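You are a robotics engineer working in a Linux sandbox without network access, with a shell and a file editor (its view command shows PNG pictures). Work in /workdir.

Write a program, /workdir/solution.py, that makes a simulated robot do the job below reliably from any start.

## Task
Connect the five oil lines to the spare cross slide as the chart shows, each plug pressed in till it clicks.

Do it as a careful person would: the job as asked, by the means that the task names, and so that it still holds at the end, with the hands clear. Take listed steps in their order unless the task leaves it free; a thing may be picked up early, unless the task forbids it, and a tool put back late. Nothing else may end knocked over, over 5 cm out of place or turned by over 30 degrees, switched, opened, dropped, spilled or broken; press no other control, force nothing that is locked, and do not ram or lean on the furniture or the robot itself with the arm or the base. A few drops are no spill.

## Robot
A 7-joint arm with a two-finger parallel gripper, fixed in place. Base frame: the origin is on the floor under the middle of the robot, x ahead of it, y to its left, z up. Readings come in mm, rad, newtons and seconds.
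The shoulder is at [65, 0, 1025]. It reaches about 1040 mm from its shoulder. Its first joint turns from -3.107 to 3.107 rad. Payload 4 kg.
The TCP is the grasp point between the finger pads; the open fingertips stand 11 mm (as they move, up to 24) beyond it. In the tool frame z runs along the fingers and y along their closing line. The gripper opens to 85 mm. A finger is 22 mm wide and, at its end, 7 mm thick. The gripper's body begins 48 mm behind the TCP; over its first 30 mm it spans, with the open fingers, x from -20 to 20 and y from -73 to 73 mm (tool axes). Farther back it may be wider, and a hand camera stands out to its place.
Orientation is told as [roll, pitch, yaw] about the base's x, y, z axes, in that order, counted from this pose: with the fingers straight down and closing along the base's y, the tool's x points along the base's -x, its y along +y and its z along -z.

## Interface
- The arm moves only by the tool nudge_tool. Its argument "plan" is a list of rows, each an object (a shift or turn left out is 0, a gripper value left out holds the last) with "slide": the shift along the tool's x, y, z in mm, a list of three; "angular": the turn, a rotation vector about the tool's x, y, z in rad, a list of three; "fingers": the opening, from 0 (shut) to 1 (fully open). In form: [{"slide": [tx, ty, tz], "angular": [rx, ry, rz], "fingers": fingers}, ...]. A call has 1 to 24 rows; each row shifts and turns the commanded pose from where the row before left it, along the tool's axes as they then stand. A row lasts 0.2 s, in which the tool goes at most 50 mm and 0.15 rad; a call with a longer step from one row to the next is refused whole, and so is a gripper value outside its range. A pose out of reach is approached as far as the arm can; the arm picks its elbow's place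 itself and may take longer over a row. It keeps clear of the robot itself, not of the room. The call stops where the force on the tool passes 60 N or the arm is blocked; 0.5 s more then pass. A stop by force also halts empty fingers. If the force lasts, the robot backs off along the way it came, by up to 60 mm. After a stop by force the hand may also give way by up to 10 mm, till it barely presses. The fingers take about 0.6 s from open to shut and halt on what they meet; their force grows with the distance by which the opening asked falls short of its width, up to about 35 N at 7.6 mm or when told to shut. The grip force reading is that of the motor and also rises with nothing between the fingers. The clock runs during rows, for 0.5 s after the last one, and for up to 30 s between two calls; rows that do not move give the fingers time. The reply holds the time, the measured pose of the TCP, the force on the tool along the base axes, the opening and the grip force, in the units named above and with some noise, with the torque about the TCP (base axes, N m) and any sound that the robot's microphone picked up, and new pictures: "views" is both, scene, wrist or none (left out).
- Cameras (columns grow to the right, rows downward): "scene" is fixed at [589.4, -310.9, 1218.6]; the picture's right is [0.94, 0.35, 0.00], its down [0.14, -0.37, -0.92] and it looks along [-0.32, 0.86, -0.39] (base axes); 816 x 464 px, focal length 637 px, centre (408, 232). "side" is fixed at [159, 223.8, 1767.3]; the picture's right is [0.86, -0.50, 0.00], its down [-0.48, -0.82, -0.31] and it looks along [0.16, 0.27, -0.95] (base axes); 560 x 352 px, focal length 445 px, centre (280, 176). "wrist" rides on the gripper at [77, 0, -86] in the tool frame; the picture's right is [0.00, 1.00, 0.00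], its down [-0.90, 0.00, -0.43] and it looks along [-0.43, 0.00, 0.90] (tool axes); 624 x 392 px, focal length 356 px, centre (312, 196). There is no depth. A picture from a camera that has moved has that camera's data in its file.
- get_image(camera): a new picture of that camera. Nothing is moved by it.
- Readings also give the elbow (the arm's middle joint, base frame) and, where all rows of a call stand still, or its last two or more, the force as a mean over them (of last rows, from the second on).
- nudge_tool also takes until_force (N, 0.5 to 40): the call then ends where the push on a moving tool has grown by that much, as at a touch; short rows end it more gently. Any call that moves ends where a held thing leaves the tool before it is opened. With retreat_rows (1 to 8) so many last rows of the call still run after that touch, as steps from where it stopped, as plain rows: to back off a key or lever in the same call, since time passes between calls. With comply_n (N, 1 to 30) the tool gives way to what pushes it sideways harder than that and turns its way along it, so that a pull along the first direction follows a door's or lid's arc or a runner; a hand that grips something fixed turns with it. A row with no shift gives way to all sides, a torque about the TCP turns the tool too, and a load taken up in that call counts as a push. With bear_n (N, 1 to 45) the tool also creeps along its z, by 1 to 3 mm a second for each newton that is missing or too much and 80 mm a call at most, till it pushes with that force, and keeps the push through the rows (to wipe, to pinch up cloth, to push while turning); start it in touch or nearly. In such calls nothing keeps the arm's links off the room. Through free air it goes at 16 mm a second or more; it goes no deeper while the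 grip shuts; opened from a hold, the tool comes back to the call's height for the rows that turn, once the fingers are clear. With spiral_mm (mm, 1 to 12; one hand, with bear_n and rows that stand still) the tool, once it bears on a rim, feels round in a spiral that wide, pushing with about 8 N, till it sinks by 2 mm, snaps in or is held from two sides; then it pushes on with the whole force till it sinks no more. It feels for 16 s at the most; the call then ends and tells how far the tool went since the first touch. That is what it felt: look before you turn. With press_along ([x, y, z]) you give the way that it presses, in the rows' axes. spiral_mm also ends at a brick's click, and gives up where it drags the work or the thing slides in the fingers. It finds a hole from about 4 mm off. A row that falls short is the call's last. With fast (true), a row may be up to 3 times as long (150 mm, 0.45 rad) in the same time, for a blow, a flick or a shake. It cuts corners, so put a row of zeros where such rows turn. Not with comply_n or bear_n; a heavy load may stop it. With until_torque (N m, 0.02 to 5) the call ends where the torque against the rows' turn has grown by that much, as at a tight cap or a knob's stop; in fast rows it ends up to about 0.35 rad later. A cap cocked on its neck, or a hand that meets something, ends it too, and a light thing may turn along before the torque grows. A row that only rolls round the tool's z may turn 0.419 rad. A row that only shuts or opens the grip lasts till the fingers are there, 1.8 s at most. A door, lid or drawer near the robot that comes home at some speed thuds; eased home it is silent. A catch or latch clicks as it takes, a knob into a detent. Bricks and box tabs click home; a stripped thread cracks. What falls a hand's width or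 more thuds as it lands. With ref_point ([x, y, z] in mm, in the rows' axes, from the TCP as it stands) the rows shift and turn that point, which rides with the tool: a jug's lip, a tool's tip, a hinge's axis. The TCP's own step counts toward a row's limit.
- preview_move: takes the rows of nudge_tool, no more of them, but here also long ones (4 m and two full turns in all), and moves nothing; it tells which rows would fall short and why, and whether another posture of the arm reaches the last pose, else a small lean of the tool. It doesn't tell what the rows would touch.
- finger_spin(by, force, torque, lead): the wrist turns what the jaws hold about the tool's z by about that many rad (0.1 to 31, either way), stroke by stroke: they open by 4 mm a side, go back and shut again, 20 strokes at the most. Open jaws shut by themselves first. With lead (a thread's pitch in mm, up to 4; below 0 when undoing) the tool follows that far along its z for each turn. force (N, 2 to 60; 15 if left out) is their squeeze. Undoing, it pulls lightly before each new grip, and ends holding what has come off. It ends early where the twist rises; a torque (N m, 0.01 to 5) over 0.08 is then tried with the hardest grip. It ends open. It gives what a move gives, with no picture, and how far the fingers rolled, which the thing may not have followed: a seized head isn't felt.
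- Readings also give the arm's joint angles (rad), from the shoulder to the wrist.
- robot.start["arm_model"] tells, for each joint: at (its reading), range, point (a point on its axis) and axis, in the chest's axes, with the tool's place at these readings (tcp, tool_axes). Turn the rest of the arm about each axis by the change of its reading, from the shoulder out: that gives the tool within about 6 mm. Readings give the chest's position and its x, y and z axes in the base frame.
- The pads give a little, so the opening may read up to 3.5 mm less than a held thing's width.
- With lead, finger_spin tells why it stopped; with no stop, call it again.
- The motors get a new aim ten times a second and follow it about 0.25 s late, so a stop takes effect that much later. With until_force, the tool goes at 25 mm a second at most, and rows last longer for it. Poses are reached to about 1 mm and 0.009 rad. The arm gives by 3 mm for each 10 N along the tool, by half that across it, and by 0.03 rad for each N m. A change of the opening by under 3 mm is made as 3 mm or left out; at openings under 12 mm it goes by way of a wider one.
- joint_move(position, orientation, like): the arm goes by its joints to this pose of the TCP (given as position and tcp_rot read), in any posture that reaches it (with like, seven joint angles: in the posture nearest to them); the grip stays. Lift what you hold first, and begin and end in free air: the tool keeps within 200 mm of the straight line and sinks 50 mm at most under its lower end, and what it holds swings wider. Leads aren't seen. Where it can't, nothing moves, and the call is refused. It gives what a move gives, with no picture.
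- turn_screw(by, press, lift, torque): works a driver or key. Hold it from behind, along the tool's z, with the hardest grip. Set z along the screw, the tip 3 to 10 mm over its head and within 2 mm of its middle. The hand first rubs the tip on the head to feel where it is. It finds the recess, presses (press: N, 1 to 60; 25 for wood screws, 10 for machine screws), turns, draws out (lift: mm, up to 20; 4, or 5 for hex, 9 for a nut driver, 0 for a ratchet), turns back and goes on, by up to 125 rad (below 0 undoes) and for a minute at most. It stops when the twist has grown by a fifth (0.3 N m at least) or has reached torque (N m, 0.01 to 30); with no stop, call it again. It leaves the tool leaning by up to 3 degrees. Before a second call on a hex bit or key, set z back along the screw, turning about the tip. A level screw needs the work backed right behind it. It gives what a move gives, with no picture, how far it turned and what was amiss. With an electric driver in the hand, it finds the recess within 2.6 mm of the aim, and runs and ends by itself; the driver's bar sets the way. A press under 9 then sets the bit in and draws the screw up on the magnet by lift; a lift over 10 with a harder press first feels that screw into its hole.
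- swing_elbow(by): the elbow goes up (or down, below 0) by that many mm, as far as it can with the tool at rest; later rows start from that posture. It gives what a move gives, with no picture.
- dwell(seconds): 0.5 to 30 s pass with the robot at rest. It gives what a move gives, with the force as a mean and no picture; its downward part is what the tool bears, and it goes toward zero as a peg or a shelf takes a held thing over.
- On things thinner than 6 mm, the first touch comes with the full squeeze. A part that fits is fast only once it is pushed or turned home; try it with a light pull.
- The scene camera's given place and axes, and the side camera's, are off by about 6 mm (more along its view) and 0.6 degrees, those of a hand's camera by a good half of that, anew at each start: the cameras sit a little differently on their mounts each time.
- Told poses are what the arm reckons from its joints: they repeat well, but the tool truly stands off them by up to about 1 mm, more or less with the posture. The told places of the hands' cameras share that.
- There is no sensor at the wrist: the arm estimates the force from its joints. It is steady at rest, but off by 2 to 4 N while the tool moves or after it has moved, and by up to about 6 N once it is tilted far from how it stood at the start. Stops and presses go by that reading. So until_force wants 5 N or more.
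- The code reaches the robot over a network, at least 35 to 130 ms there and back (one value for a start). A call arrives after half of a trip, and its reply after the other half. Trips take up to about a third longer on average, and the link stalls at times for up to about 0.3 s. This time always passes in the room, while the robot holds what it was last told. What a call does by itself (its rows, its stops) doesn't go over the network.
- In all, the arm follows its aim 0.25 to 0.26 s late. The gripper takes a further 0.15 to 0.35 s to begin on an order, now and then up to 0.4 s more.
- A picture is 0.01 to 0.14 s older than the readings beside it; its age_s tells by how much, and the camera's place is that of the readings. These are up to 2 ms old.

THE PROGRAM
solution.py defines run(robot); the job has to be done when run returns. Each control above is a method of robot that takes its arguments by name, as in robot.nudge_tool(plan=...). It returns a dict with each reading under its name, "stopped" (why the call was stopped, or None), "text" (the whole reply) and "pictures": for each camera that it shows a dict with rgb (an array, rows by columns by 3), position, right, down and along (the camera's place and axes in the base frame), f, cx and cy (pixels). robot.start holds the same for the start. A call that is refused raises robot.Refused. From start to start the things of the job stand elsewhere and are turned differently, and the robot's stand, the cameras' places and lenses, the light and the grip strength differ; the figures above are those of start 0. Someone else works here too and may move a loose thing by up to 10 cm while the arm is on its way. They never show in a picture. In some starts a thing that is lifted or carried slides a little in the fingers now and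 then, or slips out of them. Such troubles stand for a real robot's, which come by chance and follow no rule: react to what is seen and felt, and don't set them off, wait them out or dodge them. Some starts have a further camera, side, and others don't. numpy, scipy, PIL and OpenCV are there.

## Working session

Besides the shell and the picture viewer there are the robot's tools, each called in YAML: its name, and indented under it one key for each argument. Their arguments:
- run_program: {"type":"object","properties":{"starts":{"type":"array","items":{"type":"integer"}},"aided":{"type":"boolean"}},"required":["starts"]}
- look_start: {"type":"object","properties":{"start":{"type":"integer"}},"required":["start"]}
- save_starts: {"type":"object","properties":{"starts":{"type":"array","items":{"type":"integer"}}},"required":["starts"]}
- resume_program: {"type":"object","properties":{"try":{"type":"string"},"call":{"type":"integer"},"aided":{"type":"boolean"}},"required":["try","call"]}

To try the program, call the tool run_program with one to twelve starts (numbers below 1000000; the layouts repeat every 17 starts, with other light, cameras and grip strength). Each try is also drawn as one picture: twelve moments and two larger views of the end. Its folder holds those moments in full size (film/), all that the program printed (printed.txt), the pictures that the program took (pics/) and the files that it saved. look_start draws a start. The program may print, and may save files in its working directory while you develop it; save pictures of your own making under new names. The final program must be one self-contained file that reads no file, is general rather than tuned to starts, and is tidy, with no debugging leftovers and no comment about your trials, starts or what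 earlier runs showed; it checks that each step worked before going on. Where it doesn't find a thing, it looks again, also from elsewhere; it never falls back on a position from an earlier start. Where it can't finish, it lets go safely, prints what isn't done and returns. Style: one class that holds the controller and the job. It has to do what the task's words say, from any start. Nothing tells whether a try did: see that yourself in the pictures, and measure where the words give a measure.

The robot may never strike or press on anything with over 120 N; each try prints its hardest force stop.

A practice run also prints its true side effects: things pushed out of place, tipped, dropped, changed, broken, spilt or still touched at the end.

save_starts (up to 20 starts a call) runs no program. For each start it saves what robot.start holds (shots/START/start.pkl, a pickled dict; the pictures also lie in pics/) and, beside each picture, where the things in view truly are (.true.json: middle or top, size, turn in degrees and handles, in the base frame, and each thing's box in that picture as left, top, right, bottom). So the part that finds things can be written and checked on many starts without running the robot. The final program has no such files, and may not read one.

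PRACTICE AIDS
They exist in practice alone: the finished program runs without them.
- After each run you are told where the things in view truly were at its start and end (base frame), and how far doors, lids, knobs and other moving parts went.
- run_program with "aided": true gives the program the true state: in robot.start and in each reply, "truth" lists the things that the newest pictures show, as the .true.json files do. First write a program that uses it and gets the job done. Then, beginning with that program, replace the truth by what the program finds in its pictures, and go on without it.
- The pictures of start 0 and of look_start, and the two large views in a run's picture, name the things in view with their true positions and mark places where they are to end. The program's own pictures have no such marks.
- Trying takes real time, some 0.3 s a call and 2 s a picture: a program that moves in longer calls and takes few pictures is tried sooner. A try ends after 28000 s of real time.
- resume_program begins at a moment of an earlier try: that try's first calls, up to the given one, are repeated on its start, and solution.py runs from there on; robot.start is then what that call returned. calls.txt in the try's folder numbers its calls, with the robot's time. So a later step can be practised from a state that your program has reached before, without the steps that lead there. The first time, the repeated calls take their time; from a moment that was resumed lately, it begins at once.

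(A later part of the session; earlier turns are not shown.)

```bash
cd /workdir && cat parts/40_plan.py
```

```text
    # ------------------------------------------------------------ obstacles

    def fixed_points(self):
        """Points along the edges of the blocks, the sockets and the seated plugs."""
        points = []
        for u0, u1, v0, v1, top in BLOCKS:
            corners = np.array([(u0, v0, top), (u1, v0, top), (u1, v1, top), (u0, v1, top), (u0, v0, top)])
            points += [np.linspace(a, b, int(abs(b - a).max() / 5) + 2) for a, b in zip(corners, corners[1:])]
        ring = level(np.arange(8) * np.pi / 4)
        for port, place in PORTS.items():
            rings = [(10, 0)] + [(9.3, 9), (9.3, 18), (9.3, 28), (3, 36)] * (port in self.seated)
            points += [(*place, RIM + height) + radius * ring for radius, height in rings]
        return self.origin + np.concatenate(points) @ self.plate_axes.T

    def arch_points(self):
        """Points along the arches in which the finished lines stand, and up from other seated plugs."""
        t = np.linspace(0, 1, 30)[:, None]
        points = [np.zeros((0, 3))]
        for ports in (self.lines or {}).values():
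            ends = [self.rim(port) + (BODY + BOOT) * UP for port in ports if port in self.seated]
            if len(ends) == 2:
                points.append(ends[0] + (ends[1] - ends[0]) * t * t * (3 - 2 * t) + 460 * t * (1 - t) * UP)
            elif ends:
                points.append(ends[0] + 50 * t[::4] * UP)
        return np.concatenate(points)

    def loose_points(self, views, near):
        """For each colour, points in the loose things round a place: along each line of sight to that
        colour, the middle of the lowest stretch that shows it in the other views too."""
        heights = self.origin[2] + np.arange(0, 150, 1.5)
        clouds = {}
        for colour in COLOURS:
            masks = [(self.paint(view, colour, np.linalg.norm(near - view.place)) > 0.45).astype(np.uint8)
                     for view in views]
            cloud = [np.zeros((0, 3))]
            for view, mask in zip(views, masks):
                rays = on_plane(view, 2 * np.argwhere(mask[::2, ::2])[:, None, ::-1], heights[:, None])
                rays = rays[np.linalg.norm((rays[:, 20] - near)[:, :2], axis=1) < 170]
                agreed = np.all([sample(other_mask, project(other, rays)) for other, other_mask in zip(views, masks)], 0)
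                lowest = agreed & (np.diff(agreed.astype(int), prepend=0).clip(0).cumsum(1) == 1)
                found = lowest.any(1)
                cloud.append((rays * lowest[..., None]).sum(1)[found] / lowest.sum(1)[found, None])
            cloud = np.concatenate(cloud)
            clouds[colour] = cloud[cloud[:, 2] - self.origin[2] > 1.1 * (self.ground(cloud, -3) - self.origin[2]) - 5]
        return clouds

    def hazard(self, pos, rot, opening, loose=()):
        """For each tool pose, the risk of meeting something: 0 if clear, 1 if brushing, 10 if blocked."""
        boxes = hand_boxes(opening)
        corners = np.array([corner for low, high in boxes[1:] for corner in product(*zip(low, high))])
        corners = pos[:, None] + np.concatenate([corners, corners * [1, -1, 1]]) @ np.swapaxes(rot, 1, 2)
        room = np.minimum((corners[..., 2] - self.ground(corners)).min(1),
                          box_distances(boxes[1:], pos, rot, self.fixed_points()).min(1))
        if self.chart_stand is not None:
            foot, right, top = self.on_sheet(self.chart_stand[None], np.array([[0, 0], [1, 0], [0, 1]]))[0]
            across, behind = right - foot, np.cross(right - foot, foot - top)
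            outside = np.max([abs((corners - foot) @ across) - SHEET_WIDTH / 2, -(corners - foot) @ behind,
                              corners[..., 2] - foot[2] - SHEET_HEIGHT * np.cos(SHEET_LEAN)], 0)
            room = np.minimum(room, outside.min(1) - 12)
        risk = 10 * (room < 0.5) + np.exp(-np.maximum(room, 0) / 1.5)
        near = box_distances(boxes, pos, rot, self.arch_points())
        risk += 2 * ramp(near[:, :3].min(1), 12, 0) + 2 * ramp(near[:, 3:].min(1), 10, -25)
        if len(loose):
            near = box_distances(boxes, pos, rot, loose, ignored=3)
            risk += (2.5 * np.exp(-np.maximum(near[:, :3].min(1), -1) / 1.5)
                     + 1.5 * ramp(near[:, 3:].min(1), 3, -15))
        return risk

    # ------------------------------------------------------------- planning

    @staticmethod
    def beside(scene, part):
        """The scene's loose points but those of this part, a plug or a piece of line, and next to it."""
        kept = []
        for colour, points in scene.loose.items():
            along = np.clip((points - part.centre) @ part.stem, -BOOT - 20, TIP)
            gap = np.linalg.norm(points - part.centre - along[:, None] * part.stem, axis=1)
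            own = np.where(abs(along) < BODY + 6, part.radius + 7.5, 10)
            kept.append(points[gap > (own if colour == scene.colour else part.radius - 2.5)])
        return np.concatenate(kept)

    def pick_options(self, scene, part):
        """The best way to take a plug, or to pinch a piece of line, for each tilt and flip of the hand."""
        loose = self.beside(scene, part)
        heading, dip = azimuth_of(part.stem), -np.arcsin(part.stem[2])
        rolls = [0] if part.lying else [0, -0.5, 0.5] + [-1, 1, -1.6, 1.6, -2.3, 2.3, 3.1] * int(abs(dip) > 0.8)
        if part.pinch:
            tilts, skews = (45, 65, 85, 125), (0, -0.5, 0.5, -0.9, 0.9)
            depths = [(min(part.radius - 0.5, 5.0) if part.lying else 5.0, 0)]
            openings = [(2 * part.radius + play, 0) for play in (15, 8, 25)]
        else:
            tilts, skews = (35, 45, 55, 65, 75, 85), (0,)
            depths, openings = ((6.3, 0), (4.0, 1.8)), ((33, 0), (25, 0), (29, -3.2), (29, 3.2))
        options = []
        for tilt, flip in product(np.radians(tilts), (1, -1)):
            ways = []
            for roll, skew, (depth, weak), (opening, aside) in product(rolls, skews, depths, openings):
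                grasp = make_grasp(tilt, flip, depth)
                pos, rot = tool_poses(grasp, part.centre, [heading + skew, dip, roll])
                approach = pos + aside * rot[:, 1] - np.array([[0], [40], [100]]) * rot[:, 2]
                rots = np.array([rot] * 3)
                risk = ((self.hazard(approach, rots, opening, loose) + self.strain(approach, rots)).max() + weak
                        + 1.5 * np.exp((abs(aside) + part.radius + 7 * abs(skew) - opening / 2) / 2)
                        + 0.3 * abs(roll) + abs(skew))
                ways.append(SimpleNamespace(**vars(grasp), pos=approach[0], rot=rot, opening=opening, risk=risk))
                if risk < 0.45 + part.pinch:
                    break
            options.append(min(ways, key=lambda way: way.risk))
            options[-1].risk += self.random.uniform(0, min(0.5 * self.tried.total(), 2))
        options = [option for option in options if option.risk < 10]
        for option in options:
            option.risk += (0.3 + self.tried['missed']) * max(option.risk - 2.5, 0)
        return [(part, option) for option in options]

    def piece_at(self, place, way, slack=0):
        """A piece of line to pinch. The slack is the length from there to the middle of its loose plug."""
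        floor = self.ground(place)
        lying = place[2] < floor + 7
        if lying:
            place, way = np.r_[place[:2], floor + 3], level(azimuth_of(way))
        return SimpleNamespace(centre=place, stem=way, lying=lying, radius=2.5, pinch=True, slack=slack)

    def line_from(self, anchor, points):
        """The trace of a line from its seated plug on."""
        return list(follow(points, self.rim(anchor) + (BODY + BOOT) * UP, UP, LINE_LENGTH - 20))

    def pieces_near_plugs(self, scene, anchor):
        """Pieces of the scene's line by which a loose plug can be moved, even one that is hidden,
        and the plugs themselves as things that may be pinched askew."""
        points = scene.loose[scene.colour]
        pieces = [self.piece_at(place, -way, BOOT + distance) for plug in scene.plugs
                  for distance, place, way in follow(points, plug.centre - BOOT * plug.stem, -plug.stem, 125)]
        if anchor and len(pieces) < 6:
            pieces += [self.piece_at(place, way, LINE_LENGTH + BOOT - distance)
                       for distance, place, way in self.line_from(anchor, points) if distance > 130]
        return pieces[1::2] + [SimpleNamespace(**{**vars(plug), 'pinch': True}) for plug in scene.plugs]

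    def entry_options(self, grasp, port):
        """For each heading from which the hand could press the plug into the port: (risk, heading)."""
        headings = azimuth_of(self.plate_axes[:, 0]) + np.radians(np.arange(0, 360, 15))
        risks = []
        for out, height in ((0, 0), (0, 20), (35, 25), (70, 30)):
            centres = self.rim(port) + (BODY + height) * UP + out * level(headings)
            poses = tool_poses(grasp, centres, np.c_[headings, np.tile([np.pi / 2, 0], (len(headings), 1))])
            mast = ramp(self.posture(*poses)[:, 0], MAST_AZIMUTH - 0.3, MAST_AZIMUTH)
            risks.append(self.hazard(*poses, 24) + self.strain(*poses) + 3 * mast + self.drift(*poses))
        return [(risk, heading) for risk, heading in zip(np.max(risks, 0), headings) if risk < 10]

    def clearance(self, points):
        """How high over the bench a dangling plug has to be at each of these points."""
        arches = np.r_[self.arch_points(), [self.origin]]
        near = np.linalg.norm(points[..., None, :2] - arches[:, :2], axis=-1) < 28
        u, v, _ = np.moveaxis(self.local(points), -1, 0)
        foot_u, foot_v, heading = self.chart_stand / (1, 1, 200)
        behind = (v - foot_v) * np.cos(heading) - (u - foot_u) * np.sin(heading) + 35
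        chart = np.clip(1.7 * behind, 0, SHEET_HEIGHT) * (abs(u - foot_u) < SHEET_WIDTH / 2 + 35)
        return np.maximum(np.maximum(self.ground(points, 20), (near * arches[:, 2]).max(-1)) - self.origin[2], chart)

    def awkwardness(self, spots, headings, scatter=0.25):
        """From 0 to 1, how hard it would be to pick up plugs that lie at these spots, roughly so headed."""
        poses = [tool_poses(make_grasp(0.8, 1, 4.0), spots, np.outer(headings + skew, [1, 0, 0]))
                 for skew in (-scatter, scatter)]
        return np.mean([ramp(self.hazard(*pose, 30) + self.strain(*pose), 1, 6) for pose in poses], 0)

    def landing_options(self, port, colour):
        """For each direction from the port in which the line's other plug could rest: (risk, direction)."""
        directions = azimuth_of(self.plate_axes[:, 0]) + np.radians(np.arange(0, 360, 15))
        tracks = self.at(*PORTS[port], LYING_HEIGHT) + level(directions)[:, None] * np.arange(30, LANDING + 1, 10)[:, None]
        heights = self.clearance(tracks)
        risks = (3 * (heights[:, :9] > RIM + 10).any(1) + 6 * (heights[:, 11:] > 0).mean(1)
                 + 6 * ramp(self.local(tracks)[:, -1, 1], -15, -100))
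        risks += 1.2 * (self.awkwardness(tracks[:, 14], directions) + self.awkwardness(tracks[:, 19], directions))
        empty = np.array([self.rim(other)[:2] for other in PORTS if other not in self.seated | {port}] + [(0, 0)])
        risks += ramp(np.linalg.norm(tracks[:, :, None, :2] - empty, axis=-1).min((1, 2)), 45, 20)
        for other, points in self.clutter.items():
            if other != colour and len(points):
                gaps = np.linalg.norm(tracks[:, 10:19, None, :2] - points[:, :2], axis=-1)
                risks += 1.5 * ramp(gaps.min(2), 50, 10).mean(1)
        return 0.5 * risks + 0.25 * (np.roll(risks, 1) + np.roll(risks, -1)), directions

    def hanging_routes(self, choice, start, end):
        """Routes that lift a line clear, set its other plug down beside the plate and draw it in.
        Each comes with a flaw: unless the boot points along the trail on the way down, the line loops
        round the far side of the port and drags its plug up to the plate."""
        plug, rim, away = choice.part, self.rim(choice.port), level(choice.direction)
        sides = 175 * np.sign(self.local(np.array([plug.centre, rim + LANDING * away]))[:, 0])
        lanes = [[]] + [[self.at(u, v) for u in sides] for v in (-45, 150) if sides[0] != sides[1]]
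        askew = wrap(choice.direction + np.pi - choice.heading)
        for lane, early, straighten, lean in product(lanes, (0, 0.5, 1), (0.8, 0.4, 0), (0.8, 0.4)):
            track = np.array([plug.centre - 90 * plug.stem, *lane, rim + LANDING * away])
            track[:, 2] = self.origin[2] + self.clearance(np.linspace(track[:-1], track[1:], 25)[2:]).max()
            route = [(plug.centre + 35 * UP, start)]
            for spot, share in zip(track, np.linspace(early, 1, len(track))):
                attitude = self.outward(spot, start[2] + share * (end[2] + straighten * askew - start[2]), lean)
                overhang = 60 * rotation_of(attitude) @ choice.grasp.stem
                route.append((spot + overhang + HANGING * UP, attitude))
            overhang -= (overhang @ away) * away + overhang * UP
            for distance, height, share, spun in ((LANDING - 20, 140, 0.15, 0), (120, 75, 0.6, 0.35),
                                                  (30, 50, 0.9, 0.9), (0, HOVER, 1, 1)):
                route.append((rim + distance * away + height * UP + (1 - share ** 2) * overhang,
                              attitude + (share, share, spun) * (end - attitude)))
            yield 3 * ramp((1 - straighten) * abs(askew), 0.5, 1.8), route

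    def lead_out(self, choice, start, lifted):
        """The beginning of a route. After a snag it leads out along the knob, off which a line then slips."""
        hooked = self.tried['snagged'] and self.local(lifted)[0] > 100
        return [(lifted, start)] + [(self.at(215, 100, 35), start)] * bool(hooked)

    def leashed_routes(self, choice, start, end):
        """Routes to a port for a plug whose line is held at its other end. After a snag they go so high
        that the line lifts off what it lies round, and after a clamped line they come in from above."""
        plug, anchor, goal = choice.part, self.rim(choice.anchor), self.rim(choice.port) + HOVER * UP
        lead = self.lead_out(choice, start, plug.centre + 30 * UP + 15 * level(azimuth_of(anchor - plug.centre)))
        entries = [goal] + [goal + 60 * level(choice.heading + skew) for skew in (0, -0.8, 0.8)]
        for height, entry, share, bias in product((70, 120, 175, 225), entries, (0.15, 0.5, 0.85), (0, 0.6)):
            middle = (lead[-1][0] + anchor) / 2 * (1, 1, 0) + (self.origin[2] + RIM + height) * UP
            over = entry * (1, 1, 0) + (self.origin[2] + RIM + min(height, 175)) * UP
            attitude = start + share * (end - start)
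            attitude += bias * (self.outward(middle, attitude[2]) - attitude)
            flaw = (4 * (self.tried['snagged'] % 3 > 0) * ramp(height, 225, 120)
                    + 2 * (self.tried['clamped'] % 2) * (height < 100 or entry is not goal))
            yield flaw, [*lead, (middle, attitude), (over, end + (height > 150) * 0.5 * (attitude - end)),
                         (entry + 10 * UP, end), (goal, end)]

    def aside_routes(self, choice, start, end):
        """Routes that lift a plug, or let it dangle from a pinched piece of line, and lay it down elsewhere."""
        part, spot = choice.part, choice.spot
        lead = self.lead_out(choice, start, part.centre + 25 * UP)
        back = 0.5 * part.slack * level(choice.direction)
        goal = spot - back + 0.5 * part.slack * UP
        goal[2] = max(goal[2], self.ground(goal, 25) + 3 * LYING_HEIGHT * bool(part.slack))
        for inward, share, bias in product((0.2, 0.45, 0.7), (0.2, 0.5, 0.8), (0, 0.6)):
            middle = (lead[-1][0] + spot) / 2
            if choice.anchor:
                middle += inward * (self.rim(choice.anchor) - middle)
            middle[2] = self.origin[2] + part.slack + 30 + self.clearance(
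                np.linspace([part.centre + part.slack * part.stem, middle], [middle, spot], 12)).max(initial=0) * 0.7
            attitude = start + share * (end - start)
            attitude += bias * (self.outward(middle, attitude[2]) - attitude)
            yield 0, [*lead, (middle, attitude), (spot + (part.slack + 25) * UP, end), (goal, end)]

    @staticmethod
    def sideways_routes(choice, start, end):
        """The route that draws a pinched piece of line a little to one side."""
        yield 0, [(choice.part.centre + 6 * UP, start), (choice.spot + 10 * UP, end), (choice.spot, end)]

    @staticmethod
    def path_along(route):
        """Plug centres and tool rotations, in at most 23 steps, along a route of (centre, attitude)."""
        nodes = np.reshape(route, (-1, 6))
        lengths = (np.linalg.norm(np.diff(nodes, axis=0).reshape(-1, 2, 3), axis=2) / (50, 0.3)).max(1)
        counts = 1 + (lengths * min(1, (24 - len(nodes)) / lengths.sum())).astype(int)
        path = np.concatenate([np.linspace(a, b, n + 1)[1:] for a, b, n in zip(nodes, nodes[1:], counts)])
        return path[:, :3], rotation_of(path[:, 3:])

    def ways_in(self, picks, scene, port, anchor):
        """Combinations of plug, grasp, the hand's heading at the port and the way that the line trails.
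        A line keeps the U in which it lay: with that bend turned toward the trail, it curls up."""
        entries = {}
        risks, directions = (self.landing_options(port, scene.colour) if anchor is None else
                             (np.zeros(1), azimuth_of(self.rim(anchor) - self.rim(port))[None]))
        for plug, grasp in picks:
            key = grasp.tilt, grasp.flip
            entries[key] = entries.get(key) or self.entry_options(grasp, port)
            habit = 0.4 * abs(grasp.tilt - 0.85) + 0.2 * (grasp.flip < 0)
            bend = np.sign(sum(np.cross(plug.stem, other.centre - plug.centre)[2] for other in scene.plugs))
            for risk, heading in entries[key]:
                askew = wrap(directions + np.pi - heading)
                curl = (bend * askew if bend else abs(askew)) * (anchor is None)
                trailing = (risks + 1.5 * ramp(abs(askew), 1.1, 2.6)
                            + 2.5 * ramp(curl, 0.2, 0.7) * ramp(curl, 3.1, 2.2))
                yield SimpleNamespace(
                    part=plug, grasp=grasp, port=port, anchor=anchor, heading=heading,
                    final=tool_poses(grasp, 0, [heading, np.pi / 2, 0])[1], direction=directions[np.argmin(trailing)],
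                    routes=self.leashed_routes if anchor else self.hanging_routes,
                    cost=grasp.risk + risk + trailing.min() + habit)

    def ways_aside(self, picks, colour, anchor):
        """Combinations of plug or piece of line, grasp and a better place on the bench for the plug."""
        if anchor:
            landing = self.landing_options(anchor, colour)
        for part, grasp in picks:
            if anchor:
                risks, directions = landing
                spots = self.at(*PORTS[anchor], LYING_HEIGHT + 1) + min(190, 305 - 1.2 * part.slack) * level(directions)
            else:
                side = np.sign(self.local(part.centre)[0])
                spots = np.array([self.at(side * u, v, LYING_HEIGHT + 1) for u in (250, 330, 410) for v in (20, 100)])
                directions = azimuth_of(spots - part.centre)
                risks = ramp(np.linalg.norm(spots - part.centre, axis=1), 130, 70)
            moved = np.linalg.norm(spots - part.centre - part.slack * part.stem, axis=1)
            risks = risks + 3 * (self.ground(spots, 10) > self.origin[2])
            for i, skew in product(np.argsort(risks)[:5], (0, -0.7, 0.7)):
                heading = directions[[i]] + skew
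                pos, rot = tool_poses(grasp, spots[[i]] + 0.5 * part.slack * UP, np.outer(heading, [1, 0, 0]))
                change = moved[i] + 60 * abs(wrap(heading[0] - azimuth_of(part.stem)))
                yield SimpleNamespace(
                    part=part, grasp=grasp, port=None, anchor=anchor, spot=spots[i], final=rot[0],
                    direction=heading[0], routes=self.aside_routes,
                    cost=(grasp.risk + risks[i] + self.hazard(pos, rot, 30)[0] + self.strain(pos, rot)[0]
                          + 3 * self.awkwardness(spots[[i]], heading, 0.5)[0] + 4 * ramp(change, 60, 25)
                          + 0.7 * abs(skew) + DETOUR + part.pinch + part.slack / 100))

    def ways_off_socket(self, scene, port, crossing, way):
        """Combinations of piece of line, grasp and a shift that takes the line off a socket."""
        points = scene.loose[scene.colour]
        empty = np.array([self.rim(other) for other in PORTS if other not in self.seated])
        normal = level(azimuth_of(way) + np.pi / 2)
        traced = [(0, crossing, way)] + [step for sense in (-1, 1)
                                         for step in list(follow(points, crossing, sense * way, 60))[1::2]]
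        for distance, place, direction in traced:
            for (part, grasp), side in product(self.pick_options(scene, self.piece_at(place, direction)), (-1, 1)):
                shift = side * (30 + 0.3 * distance + 8 * min(self.tried['cleared'], 3)) * normal
                spot = part.centre + shift
                spot[2] = max(spot[2] - 8, self.ground(spot, 16) + 8)
                stretch = sum(np.linalg.norm(spot - self.rim(end)) - np.linalg.norm(place - self.rim(end))
                              for end in self.lines[scene.colour] if end in self.seated)
                pos = (spot - grasp.rot @ grasp.centre)[None]
                yield SimpleNamespace(
                    part=part, grasp=grasp, port=None, anchor=None, spot=spot, final=grasp.rot,
                    routes=self.sideways_routes,
                    cost=(grasp.risk + self.hazard(pos, grasp.rot[None], 13)[0] + distance / 40 + ramp(stretch, 10, 60)
                          + 2 * ramp(np.linalg.norm(crossing + shift - empty, axis=1).min(), 25, 12)
                          - 0.1 * side * (crossing - self.rim(port)) @ normal
                          + self.random.uniform(0, min(self.tried['cleared'], 2))))

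    def drafts(self, choice):
        """The arm's possible paths for a choice, with costs that leave out the obstacles on the way."""
        grasp = choice.grasp
        start, final = attitude_of(grasp.rot), attitude_of(choice.final)
        spin = wrap(final[2] - start[2])
        for spin in [spin] + [spin - 2 * np.pi * np.sign(spin)] * int(abs(spin) > 2):
            for flaw, route in choice.routes(choice, start, np.array([*final[:2], start[2] + spin])):
                centres, rot = self.path_along([(choice.part.centre, start), *route])
                pos, stems = centres - rot @ grasp.centre, rot @ grasp.stem
                joints, margin = self.best_posture(np.r_[[grasp.pos], pos], np.r_[[grasp.rot], rot])
                cost = (choice.cost + 3 * ramp(margin, 0.3, -0.2) + 0.15 * abs(spin) + self.strain(pos, rot).max()
                        + self.drift(pos, rot).max() + np.linalg.norm(np.diff(centres, axis=0), axis=1).sum() / 600
                        + flaw)
                if choice.anchor:
                    stiff = 25 if choice.part.slack else 55
                    span = np.linalg.norm(centres - stiff * stems - self.rim(choice.anchor) - 70 * UP, axis=1)
                    free = LINE_LENGTH - 55 - stiff - choice.part.slack + 2 * BOOT * bool(choice.part.slack)
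                    cost += 10 * ramp(span[1:].max() - max(span[0], free), 0, 50)
                if margin > -0.3:
                    yield SimpleNamespace(**{**vars(choice), 'cost': cost}, spin=spin, pos=pos, rot=rot,
                                          tips=centres + TIP * stems, joints=joints)

    def strand_gap(self, tips):
        """How near a plug's stem comes, on its way, to the other lines that were seen round the port."""
        track = np.linspace(tips[:-1], tips[1:], 8).reshape(-1, 3) + 5 * UP
        if len(self.strands) < 4:
            return np.inf
        return cKDTree(self.strands).query(track, [4])[0].min()

    def safest(self, choices):
        """The best plan for each grasp and sense of turning."""
        choices = sorted(choices, key=lambda choice: choice.cost)[:60]
        drafts = [draft for choice in choices for draft in self.drafts(choice)]
        best = {}
        for plan in sorted(drafts, key=lambda draft: draft.cost)[:400]:
            kind = id(plan.grasp), plan.spin > 0
            limit = best[kind].cost if kind in best else 12 + DETOUR * (plan.port is None)
            if plan.cost < limit:
                tips = plan.tips[1:-1]
                arches = np.linalg.norm(tips[:, None] - self.arch_points(), axis=2).min(initial=99)
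                plan.cost += 0.7 * self.hazard(plan.pos[1:-1], plan.rot[1:-1], 19).max()
                if not plan.part.pinch:
                    plan.cost += ramp(arches, 25, 5) + 5 * (tips[:, 2] < self.ground(tips, 12) + 6).any()
                    plan.cost += 3 * ramp(self.strand_gap(plan.tips), 16, 6)
                if plan.cost < limit:
                    best[kind] = plan
        return sorted(best.values(), key=lambda plan: plan.cost)

    def plans(self, scene, port, anchor):
        """Ways to take one of the scene's plugs to the port, or else to a better place, safest first.
        The anchor is the port that holds the line's other end, or None."""
        picks = [pick for plug in scene.plugs for pick in self.pick_options(scene, plug)]
        plans = self.safest(self.ways_in(picks, scene, port, anchor))
        if plans and (plans[0].cost < DETOUR + 2 if anchor else plans[0].grasp.risk < 3):
            return plans
        pinches = [pick for piece in self.pieces_near_plugs(scene, anchor) for pick in self.pick_options(scene, piece)]
        asides = [plan for ways in (picks, pinches) for plan in self.safest(self.ways_aside(ways, scene.colour, anchor))]
        onward = plans[0].cost - plans[0].grasp.risk if plans else DETOUR
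        for plan in asides:
            plan.cost += (0.4 * onward if anchor else onward - DETOUR) + 1.2 * self.tried['aside']
        return sorted(plans + asides, key=lambda plan: plan.cost)
```

```bash
cd /workdir && cat parts/50_act.py
```

```text
    # -------------------------------------------------------------- searching

    def is_loose(self, plug, anchor=None):
        """Whether this can be a plug that still has to be connected, on a line held at the anchor."""
        return (all(np.linalg.norm(plug.centre - self.rim(port) - BODY * UP) > 14 for port in self.seated)
                and (anchor is None or np.linalg.norm(plug.centre - self.rim(anchor)) < LINE_LENGTH + 30))

    def survey(self, u, v, colours):
        """Takes a wide view, and yields the lying plugs of these colours that it seems to show."""
        spot = self.at(u, v)
        view = self.look(spot, 520)
        floor = spot + np.mgrid[-330:331:3.0, -330:331:3.0, 3:4].reshape(3, -1).T
        floor = floor[self.in_sight(view, floor) & (self.clearance(floor) == 0)]
        for colour in colours:
            shown = sample(self.paint(view, colour, 520), project(view, floor)) > 0.6
            for plug in self.find_plugs([view], colour, spot, 330):
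                yield colour, plug, floor[shown & (np.linalg.norm(floor - plug.centre, axis=1) < 200)]

    def find_lines(self):
        """Notes roughly where each line lies."""
        sightings = [sighting for u in (-330, 280) for sighting in self.survey(u, 90, COLOURS)]
        for colour, plug, points in sorted(sightings, key=lambda sighting: sighting[1].score):
            if plug.score > 0.45:
                self.expected[colour], self.clutter[colour] = plug.centre, points

    def inspect(self, colour, near, anchor):
        """Looks closely at a place: the colour's loose plugs, and points on all loose things."""
        views = self.look_round(near)
        plugs = [plug for plug in self.find_plugs(views, colour, near, 110)
                 if plug.score > 0.55 and self.is_loose(plug, anchor)]
        plugs = [plug for plug in plugs[:1 if anchor else 2] if plug.score > plugs[0].score - 0.15]
        middle = np.mean([plug.centre for plug in plugs], 0) if plugs else near
        return SimpleNamespace(colour=colour, views=views, plugs=plugs, loose=self.loose_points(views, middle))

    def likely_places(self, colour, anchor):
        """Where a loose plug may be: where it is expected, where its line leads, then all over the bench."""
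        last = self.expected.get(colour)
        if last is not None:
            yield last
        if anchor:
            points = self.loose_points(self.look_round(self.rim(anchor)), self.rim(anchor))[colour]
            for distance, place, way in self.line_from(anchor, points)[-1:]:
                end = place + min(LINE_LENGTH - distance, 60) * way
                yield np.r_[end[:2], self.ground(end) + 15]
        spots = [(-330, 90), (280, 90), (-75, 55), (75, 55), (0, 160), (-250, -80), (250, -80), (-550, 150), (500, 150)]
        for u, v in sorted(spots, key=lambda spot: last is not None and np.linalg.norm(self.at(*spot) - last)):
            if abs(u) < 100:
                yield self.at(u, v, 30)
            elif anchor is None or abs(u - PORTS[anchor][0]) < LINE_LENGTH + 100:
                plugs = [plug for _, plug, _ in self.survey(u, v, [colour]) if self.is_loose(plug, anchor)]
                yield from (plug.centre for plug in plugs[:1] if plug.score > 0.35)

    def find_loose(self, colour, anchor):
        """A scene that shows a loose plug of this colour, else one of its line at the anchor, else None."""
        for near in self.likely_places(colour, anchor):
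            scene = self.inspect(colour, near, anchor)
            if scene.plugs:
                self.expected[colour] = np.mean([plug.centre for plug in scene.plugs], 0)
                return scene
        return anchor and self.inspect(colour, self.rim(anchor), anchor)

    def line_on_socket(self, port, own, certain):
        """Looks whether another line lies where a plug would clamp it on the socket; if that is certain,
        takes the nearest. Returns a scene, the place and the line's direction there, or None.
        White is hard to tell from the pale blocks, so it counts only then."""
        colours = [colour for colour, ports in self.lines.items()
                   if colour != own and self.seated & set(ports) and (certain or colour != 'white')]
        if not colours:
            return None
        rim = self.rim(port)
        loose = self.loose_points(self.look_round(rim), rim)
        points = np.concatenate([loose[colour] for colour in colours])
        self.strands = points[points[:, 2] > rim[2] + 4]
        crossings = []
        for colour in colours:
            offsets = loose[colour] - rim
            near = offsets[(np.hypot(*offsets.T[:2]) < 16 + 10 * certain) & (offsets[:, 2] < 28 + 15 * certain)
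                           & (offsets[:, 2] > (-4 if colour == 'white' else -8))]
            if len(near) > 25:
                way = np.linalg.svd(near - near.mean(0), full_matrices=False)[2][0]
                crossing = near.mean(0) - way * (near.mean(0)[:2] @ way[:2]) / max(way[:2] @ way[:2], 0.3)
                print('   line near socket', colour, len(near), (crossing @ self.plate_axes).round(1))  # DBG
                gap = np.hypot(*crossing[:2]) - 7.5 - 2.5 * ramp(crossing[2], 0, 4) + 10 * (colour == 'white')
                if certain or gap < 0:
                    crossings.append((gap, SimpleNamespace(colour=colour, loose=loose), rim + crossing, way))
        return min(crossings, key=lambda entry: entry[0])[1:] if crossings else None

    def looks_empty(self, port, views):
        """Whether the views show the port's bore and no plug of its colour."""
        body = self.rim(port) + np.linspace(6, 22, 5)[:, None] * UP
        shown = [sample(self.paint(view, self.colour_of(port), 300), project(view, body)) for view in views]
        return np.mean(shown) < 0.15 and any(self.bore_pixel(view, self.rim(port)) is not None for view in views)

    def empty_ports(self):
        """Looks over all ports, and once more at each that seems to have no plug."""
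        views = self.look_round(self.at(0, 50, RIM))
        return {port for port in PORTS
                if self.looks_empty(port, views) and self.looks_empty(port, self.look_round(self.rim(port)))}

    def look_again(self, scene, plug):
        """The plug's pose from where the hand now stands; None if it is no longer there."""
        views = self.painted(scene.views + [self.snapshot()], scene.colour, plug.centre)
        fresh = self.refine_plug(views + views[-1:], plug.centre, plug.stem, 1.5, plug.lying)
        score = self.plug_score(views[-1:], fresh.centre[None], fresh.stem[None])[0]
        if score < 0.7 or np.linalg.norm(fresh.centre - plug.centre) > 2: print('   again', (fresh.centre - plug.centre).round(1), round(float(score), 2))  # DBG
        return fresh if score > 0.4 and np.linalg.norm(fresh.centre - plug.centre) < 6 else None

    # -------------------------------------------------------------- handling

    def holds_plug(self):
        return 13.5 < self.reply['opening'] < 20.5 and self.reply['grip_force'] > 10

    def close_on(self, pos, rot):
        """Goes down along the fingers to a pose, feeling its way at the end, and shuts the grip."""
        self.move((pos - 45 * rot[:, 2], rot), step=25.0)
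        if not self.move((pos, rot), step=5.0, until_force=9):
            self.shift(UP * 1.0)
        return np.linalg.norm(self.pos - pos) < 4 and self.send([{'fingers': 0.0}])

    def let_go(self, opening=26):
        """Opens the fingers a little and draws them back."""
        self.set_fingers(opening)
        self.shift(-100 * self.rot[:, 2], step=20.0)

    def pick(self, scene, plans):
        """Takes hold by the first of the plans that the arm can follow; returns that plan or None."""
        for plan in plans[:4]:
            grasp = plan.grasp
            if (self.travel(grasp.pos - 100 * grasp.rot[:, 2], grasp.rot, plan.joints)
                    and self.in_reach((grasp.pos, grasp.rot), *zip(plan.pos, plan.rot))):
                break
        else:
            return None
        self.set_fingers(grasp.opening)
        if plan.part.pinch:
            return plan if self.close_on(grasp.pos - 1.5 * plan.part.lying * UP, grasp.rot) else self.let_go()
        plug = self.look_again(scene, plan.part)
        if plug is None:
            return None
        spin = np.cross(plan.part.stem, plug.stem)
        pos, rot = plug.centre + turn(spin) @ (grasp.pos - plan.part.centre), turn(spin) @ grasp.rot
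        if self.close_on(pos, rot) and self.holds_plug():
            plan.miss = (self.pos - pos) @ rot * (1, 0, 1)
            return plan
        print('   missed', (self.pos - pos).round(1), self.reply['opening'])  # DBG
        return self.let_go(grasp.opening)

    def carry(self, plan):
        """Takes what is held along the plan's path; a line held at its other end is not pulled on."""
        poses = list(zip(plan.pos, plan.rot))[:None if plan.port else -1]
        if not plan.anchor and not plan.part.pinch:
            return self.move(*poses, step=22.0, angle=0.1)
        arrived = self.move(*poses, step=12.0, angle=0.1, until_force=9 if plan.part.pinch else 13)
        self.tried['snagged'] += bool(plan.anchor) and 'force' in str(self.reply['stopped'])
        return arrived

    def move_aside(self, plan):
        """Carries what is held to the plan's end and lets go of it there, or else where it came from."""
        if self.carry(plan):
            self.lay_down(plan.pos[-1], plan.rot[-1])
        elif self.holds_plug():
            self.put_back(plan)
        else:
            self.let_go()

    def lay_down(self, pos, rot):
        self.move((pos + UP, rot), step=5.0, until_force=9)
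        self.let_go()

    def put_back(self, plan):
        """Returns the held plug the way it came, and lays it down."""
        last = np.argmin(np.linalg.norm(plan.pos - self.pos, axis=1))
        self.move(*zip(plan.pos[last::-1], plan.rot[last::-1]), step=20.0, angle=0.1)
        self.lay_down(plan.grasp.pos, plan.grasp.rot)

    def feel_into_bore(self, hover, rot):
        """Taps the stem on the rim to learn its height, then round the bore till the stem sinks in.
        Returns the TCP's height for the tip at the rim, or None."""
        axes = np.array([np.cross(rot[:, 1], UP), rot[:, 1]])
        self.move((hover + 4.5 * rot[:, 1], rot), step=8.0)
        rim = self.press(hover[2] - 2 * (HOVER - TIP), 8)
        print(f'   rim {rim - hover[2] + HOVER - TIP:.1f} taps', end='')  # DBG
        for offset in TAPS @ axes:
            if self.clicked or not self.holds_plug() or rim < hover[2] + TIP - HOVER - 2.5:
                break
            self.shift((rim + 2.5 - self.pos[2]) * UP, step=4.0)
            self.move((np.r_[hover[:2] + offset[:2], rim + 2.5], rot), step=4.0)
            depth = rim - self.press(rim - 5, 11)
            print(f' {depth:.1f}', end='')  # DBG
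            if depth < -2 or np.hypot(*(self.pos - hover - offset)[:2]) > 4:
                break
            if depth > 3:
                print(' at', (axes @ (self.pos - hover)).round(1), end='')  # DBG
                return rim
        self.shift((hover - self.pos) * UP, step=4.0)
        return None

    def touch(self, floor, force):
        """Like a press, but it goes on after an earlier click."""
        clicked, self.clicked = self.clicked, False
        reached = self.press(floor, force)
        self.clicked |= clicked
        return reached

    def press(self, floor, force):
        """Pushes straight down till a click, at most to this height of the TCP and with this force,
        eases off and returns the height reached. The aim gives way to side forces and keeps the hand
        from tilting under the load, since either would jam the stem."""
        aim, aim_rot, rot, unloaded = self.pos, self.rot, self.rot, self.force
        done = self.clicked
        while not done:
            done = self.clicked
            step = np.clip(0.15 * (self.force - unloaded), -1.2, 1.2) * (1, 1, 0) - 2 * UP
            tilt = Rotation.from_matrix(rot @ self.rot.T).as_rotvec()
            if self.send([{'slide': (step @ aim_rot).tolist(), 'angular': (tilt @ aim_rot).tolist()}]):
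                aim, aim_rot = aim + step, turn(tilt) @ aim_rot
            elif 'left the tool' in str(self.reply['stopped']):
                aim, aim_rot = self.pos, self.rot
            else:
                return self.pos[2]
            done |= self.pos[2] < floor or self.force[2] - unloaded[2] > force
        reached = self.pos[2]
        if force > 15: self.probe('press', round(reached - floor, 1), (self.force - unloaded).round())  # DBG
        back = Rotation.from_matrix(aim_rot.T @ self.rot).as_rotvec()
        self.send([{'slide': (0.3 * (self.pos - aim) @ aim_rot).tolist(), 'angular': (0.3 * back).tolist()}] * 3)
        if force > 15: self.probe('eased', round(self.pos[2] - reached, 1))  # DBG
        return reached

    def stands_in_bore(self):
        """Whether the held plug's stem resists small shifts to both sides."""
        forces = []
        for shift in (2.0, -4.0, 2.0):
            self.send([{'slide': [0, shift, 0]}])
            forces.append(self.force @ self.rot[:, 1])
        print(f' wiggle {forces[1] - forces[0]:.0f};', end='')  # DBG
        return forces[1] - forces[0] > 7

    def settle_by_shoulder(self, grasp, port):
        """Sets the fingertips on a plug that stands in its port, on either side of its boot, and presses
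        it home if need be. Tells whether it is right down, which it is not with a line caught under it."""
        self.set_fingers(26)
        corner = self.pos + self.rot @ [11 * grasp.flip, 0, 24.3]
        offset = self.rim(port) + (BODY + TIP) * UP - corner
        self.shift(offset * UP, step=8.0)
        self.shift(offset * (1, 1, 0), step=8.0)
        self.set_fingers(10)
        home = self.pos[2] - TIP + BODY
        proud = self.touch(home - 5, 8) - home
        print(f' shoulder {proud:.1f}', end='')  # DBG
        if not self.clicked or proud > PROUD:
            self.touch(home - 5, 54)
            self.shift(6 * UP, step=3.0)
            proud = self.touch(home - 5, 8) - home
            print(f' again {proud:.1f};', end='')  # DBG
        return proud < PROUD

    def insert(self, plan, port):
        """Presses the held plug into the port and lets go of it; tells whether it went home.
        A plug that does not is drawn out again and stays in the hand."""
        hover, rot = plan.pos[-1] + plan.rot[-1] @ plan.miss, plan.rot[-1]
        if abs(self.joints[2]) > 0.2:
            self.note(self.robot.swing_elbow(by=200))
        self.clicked = False
        rim = self.feel_into_bore(hover, rot)
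        if rim is None:
            return False
        standing = self.pos
        self.press(rim - TIP + BODY - 5, 26)
        if not self.clicked and not self.stands_in_bore():
            self.shift((hover - self.pos) * UP, step=4.0)
            print(' BESIDE')  # DBG
            return False
        down = self.settle_by_shoulder(plan.grasp, port)
        if self.clicked and (down or self.tried['clamped'] > 3):
            self.let_go()
            self.probe('left')  # DBG
            return True
        self.probe('DRAWN')  # DBG
        self.tried['clamped'] += 1
        self.set_fingers(28)
        self.move((np.r_[standing[:2], hover[2] + BODY + 3 - HOVER], rot), step=5.0, until_force=10)
        self.send([{'fingers': 0.0}])
        if self.holds_plug():
            self.shift((hover - self.pos) * UP, step=3.0)
        return False

    # -------------------------------------------------------------------- job

    def clear_socket(self, port, colour, clamped):
        """Draws other lines off the socket, looking again each time."""
        for certain in (clamped, False, False):
            found = self.line_on_socket(port, colour, certain)
            if found is None:
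                return
            plan = self.pick(found[0], self.safest(self.ways_off_socket(found[0], port, *found[1:])))
            if plan:
                self.move_aside(plan)
            self.tried['cleared'] += 1

    def connect_plug(self, colour, port, anchor):
        """One attempt at bringing a loose plug of this colour into the port, or to a better place."""
        scene = self.find_loose(colour, anchor)
        plan = scene and self.pick(scene, self.plans(scene, port, anchor))
        if plan is None:
            self.tried['missed'] += 1
        elif plan.port is None:
            self.move_aside(plan)
            self.tried['aside'] += 1
            self.expected[colour] = plan.spot
        elif self.carry(plan) and self.holds_plug() and self.insert(plan, port):
            self.seated.add(port)
            trail = self.at(*PORTS[port], 15) + np.arange(0, 201, 10)[:, None] * level(plan.direction)
            self.expected[colour], self.clutter[colour] = trail[17], trail[:0 if anchor else None]
        elif self.holds_plug():
            self.put_back(plan)
        else:
            self.expected[colour] = (self.pos + self.rot @ plan.grasp.centre) * (1, 1, 0) + (self.origin[2] + 15) * UP
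            self.let_go()

    def colour_of(self, port):
        return next(colour for colour, ports in self.lines.items() if port in ports)

    def connect_port(self, port):
        colour = self.colour_of(port)
        anchor = next((other for other in self.lines[colour] if other in self.seated), None)
        self.tried, clamped = Counter(), 0
        for _ in range(ATTEMPTS):
            if port not in self.seated:
                self.clear_socket(port, colour, self.tried['clamped'] > clamped)
                clamped = self.tried['clamped']
                self.connect_plug(colour, port, anchor)

    def work(self):
        self.find_plate()
        self.read_chart()
        self.find_lines()
        for _ in range(ROUNDS):
            for port in PORT_ORDER:
                self.connect_port(port)
            self.seated -= self.empty_ports()
            if self.seated == set(PORTS):
                return

    def finish(self):
        """Sets down whatever is still held, takes the hand away and tells what is not done."""
        if self.reply['grip_force'] > 10:
            self.shift((self.ground(self.pos, 30) + 30 - self.pos[2]).clip(max=0) * UP, step=5.0, until_force=9)
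            self.let_go()
        self.go_home()
        missing = [port for port in PORTS if port not in self.seated]
        if missing:
            print('Not done: no plug is pressed home in', ', '.join(missing))
        else:
            print('All five lines are connected.')
```

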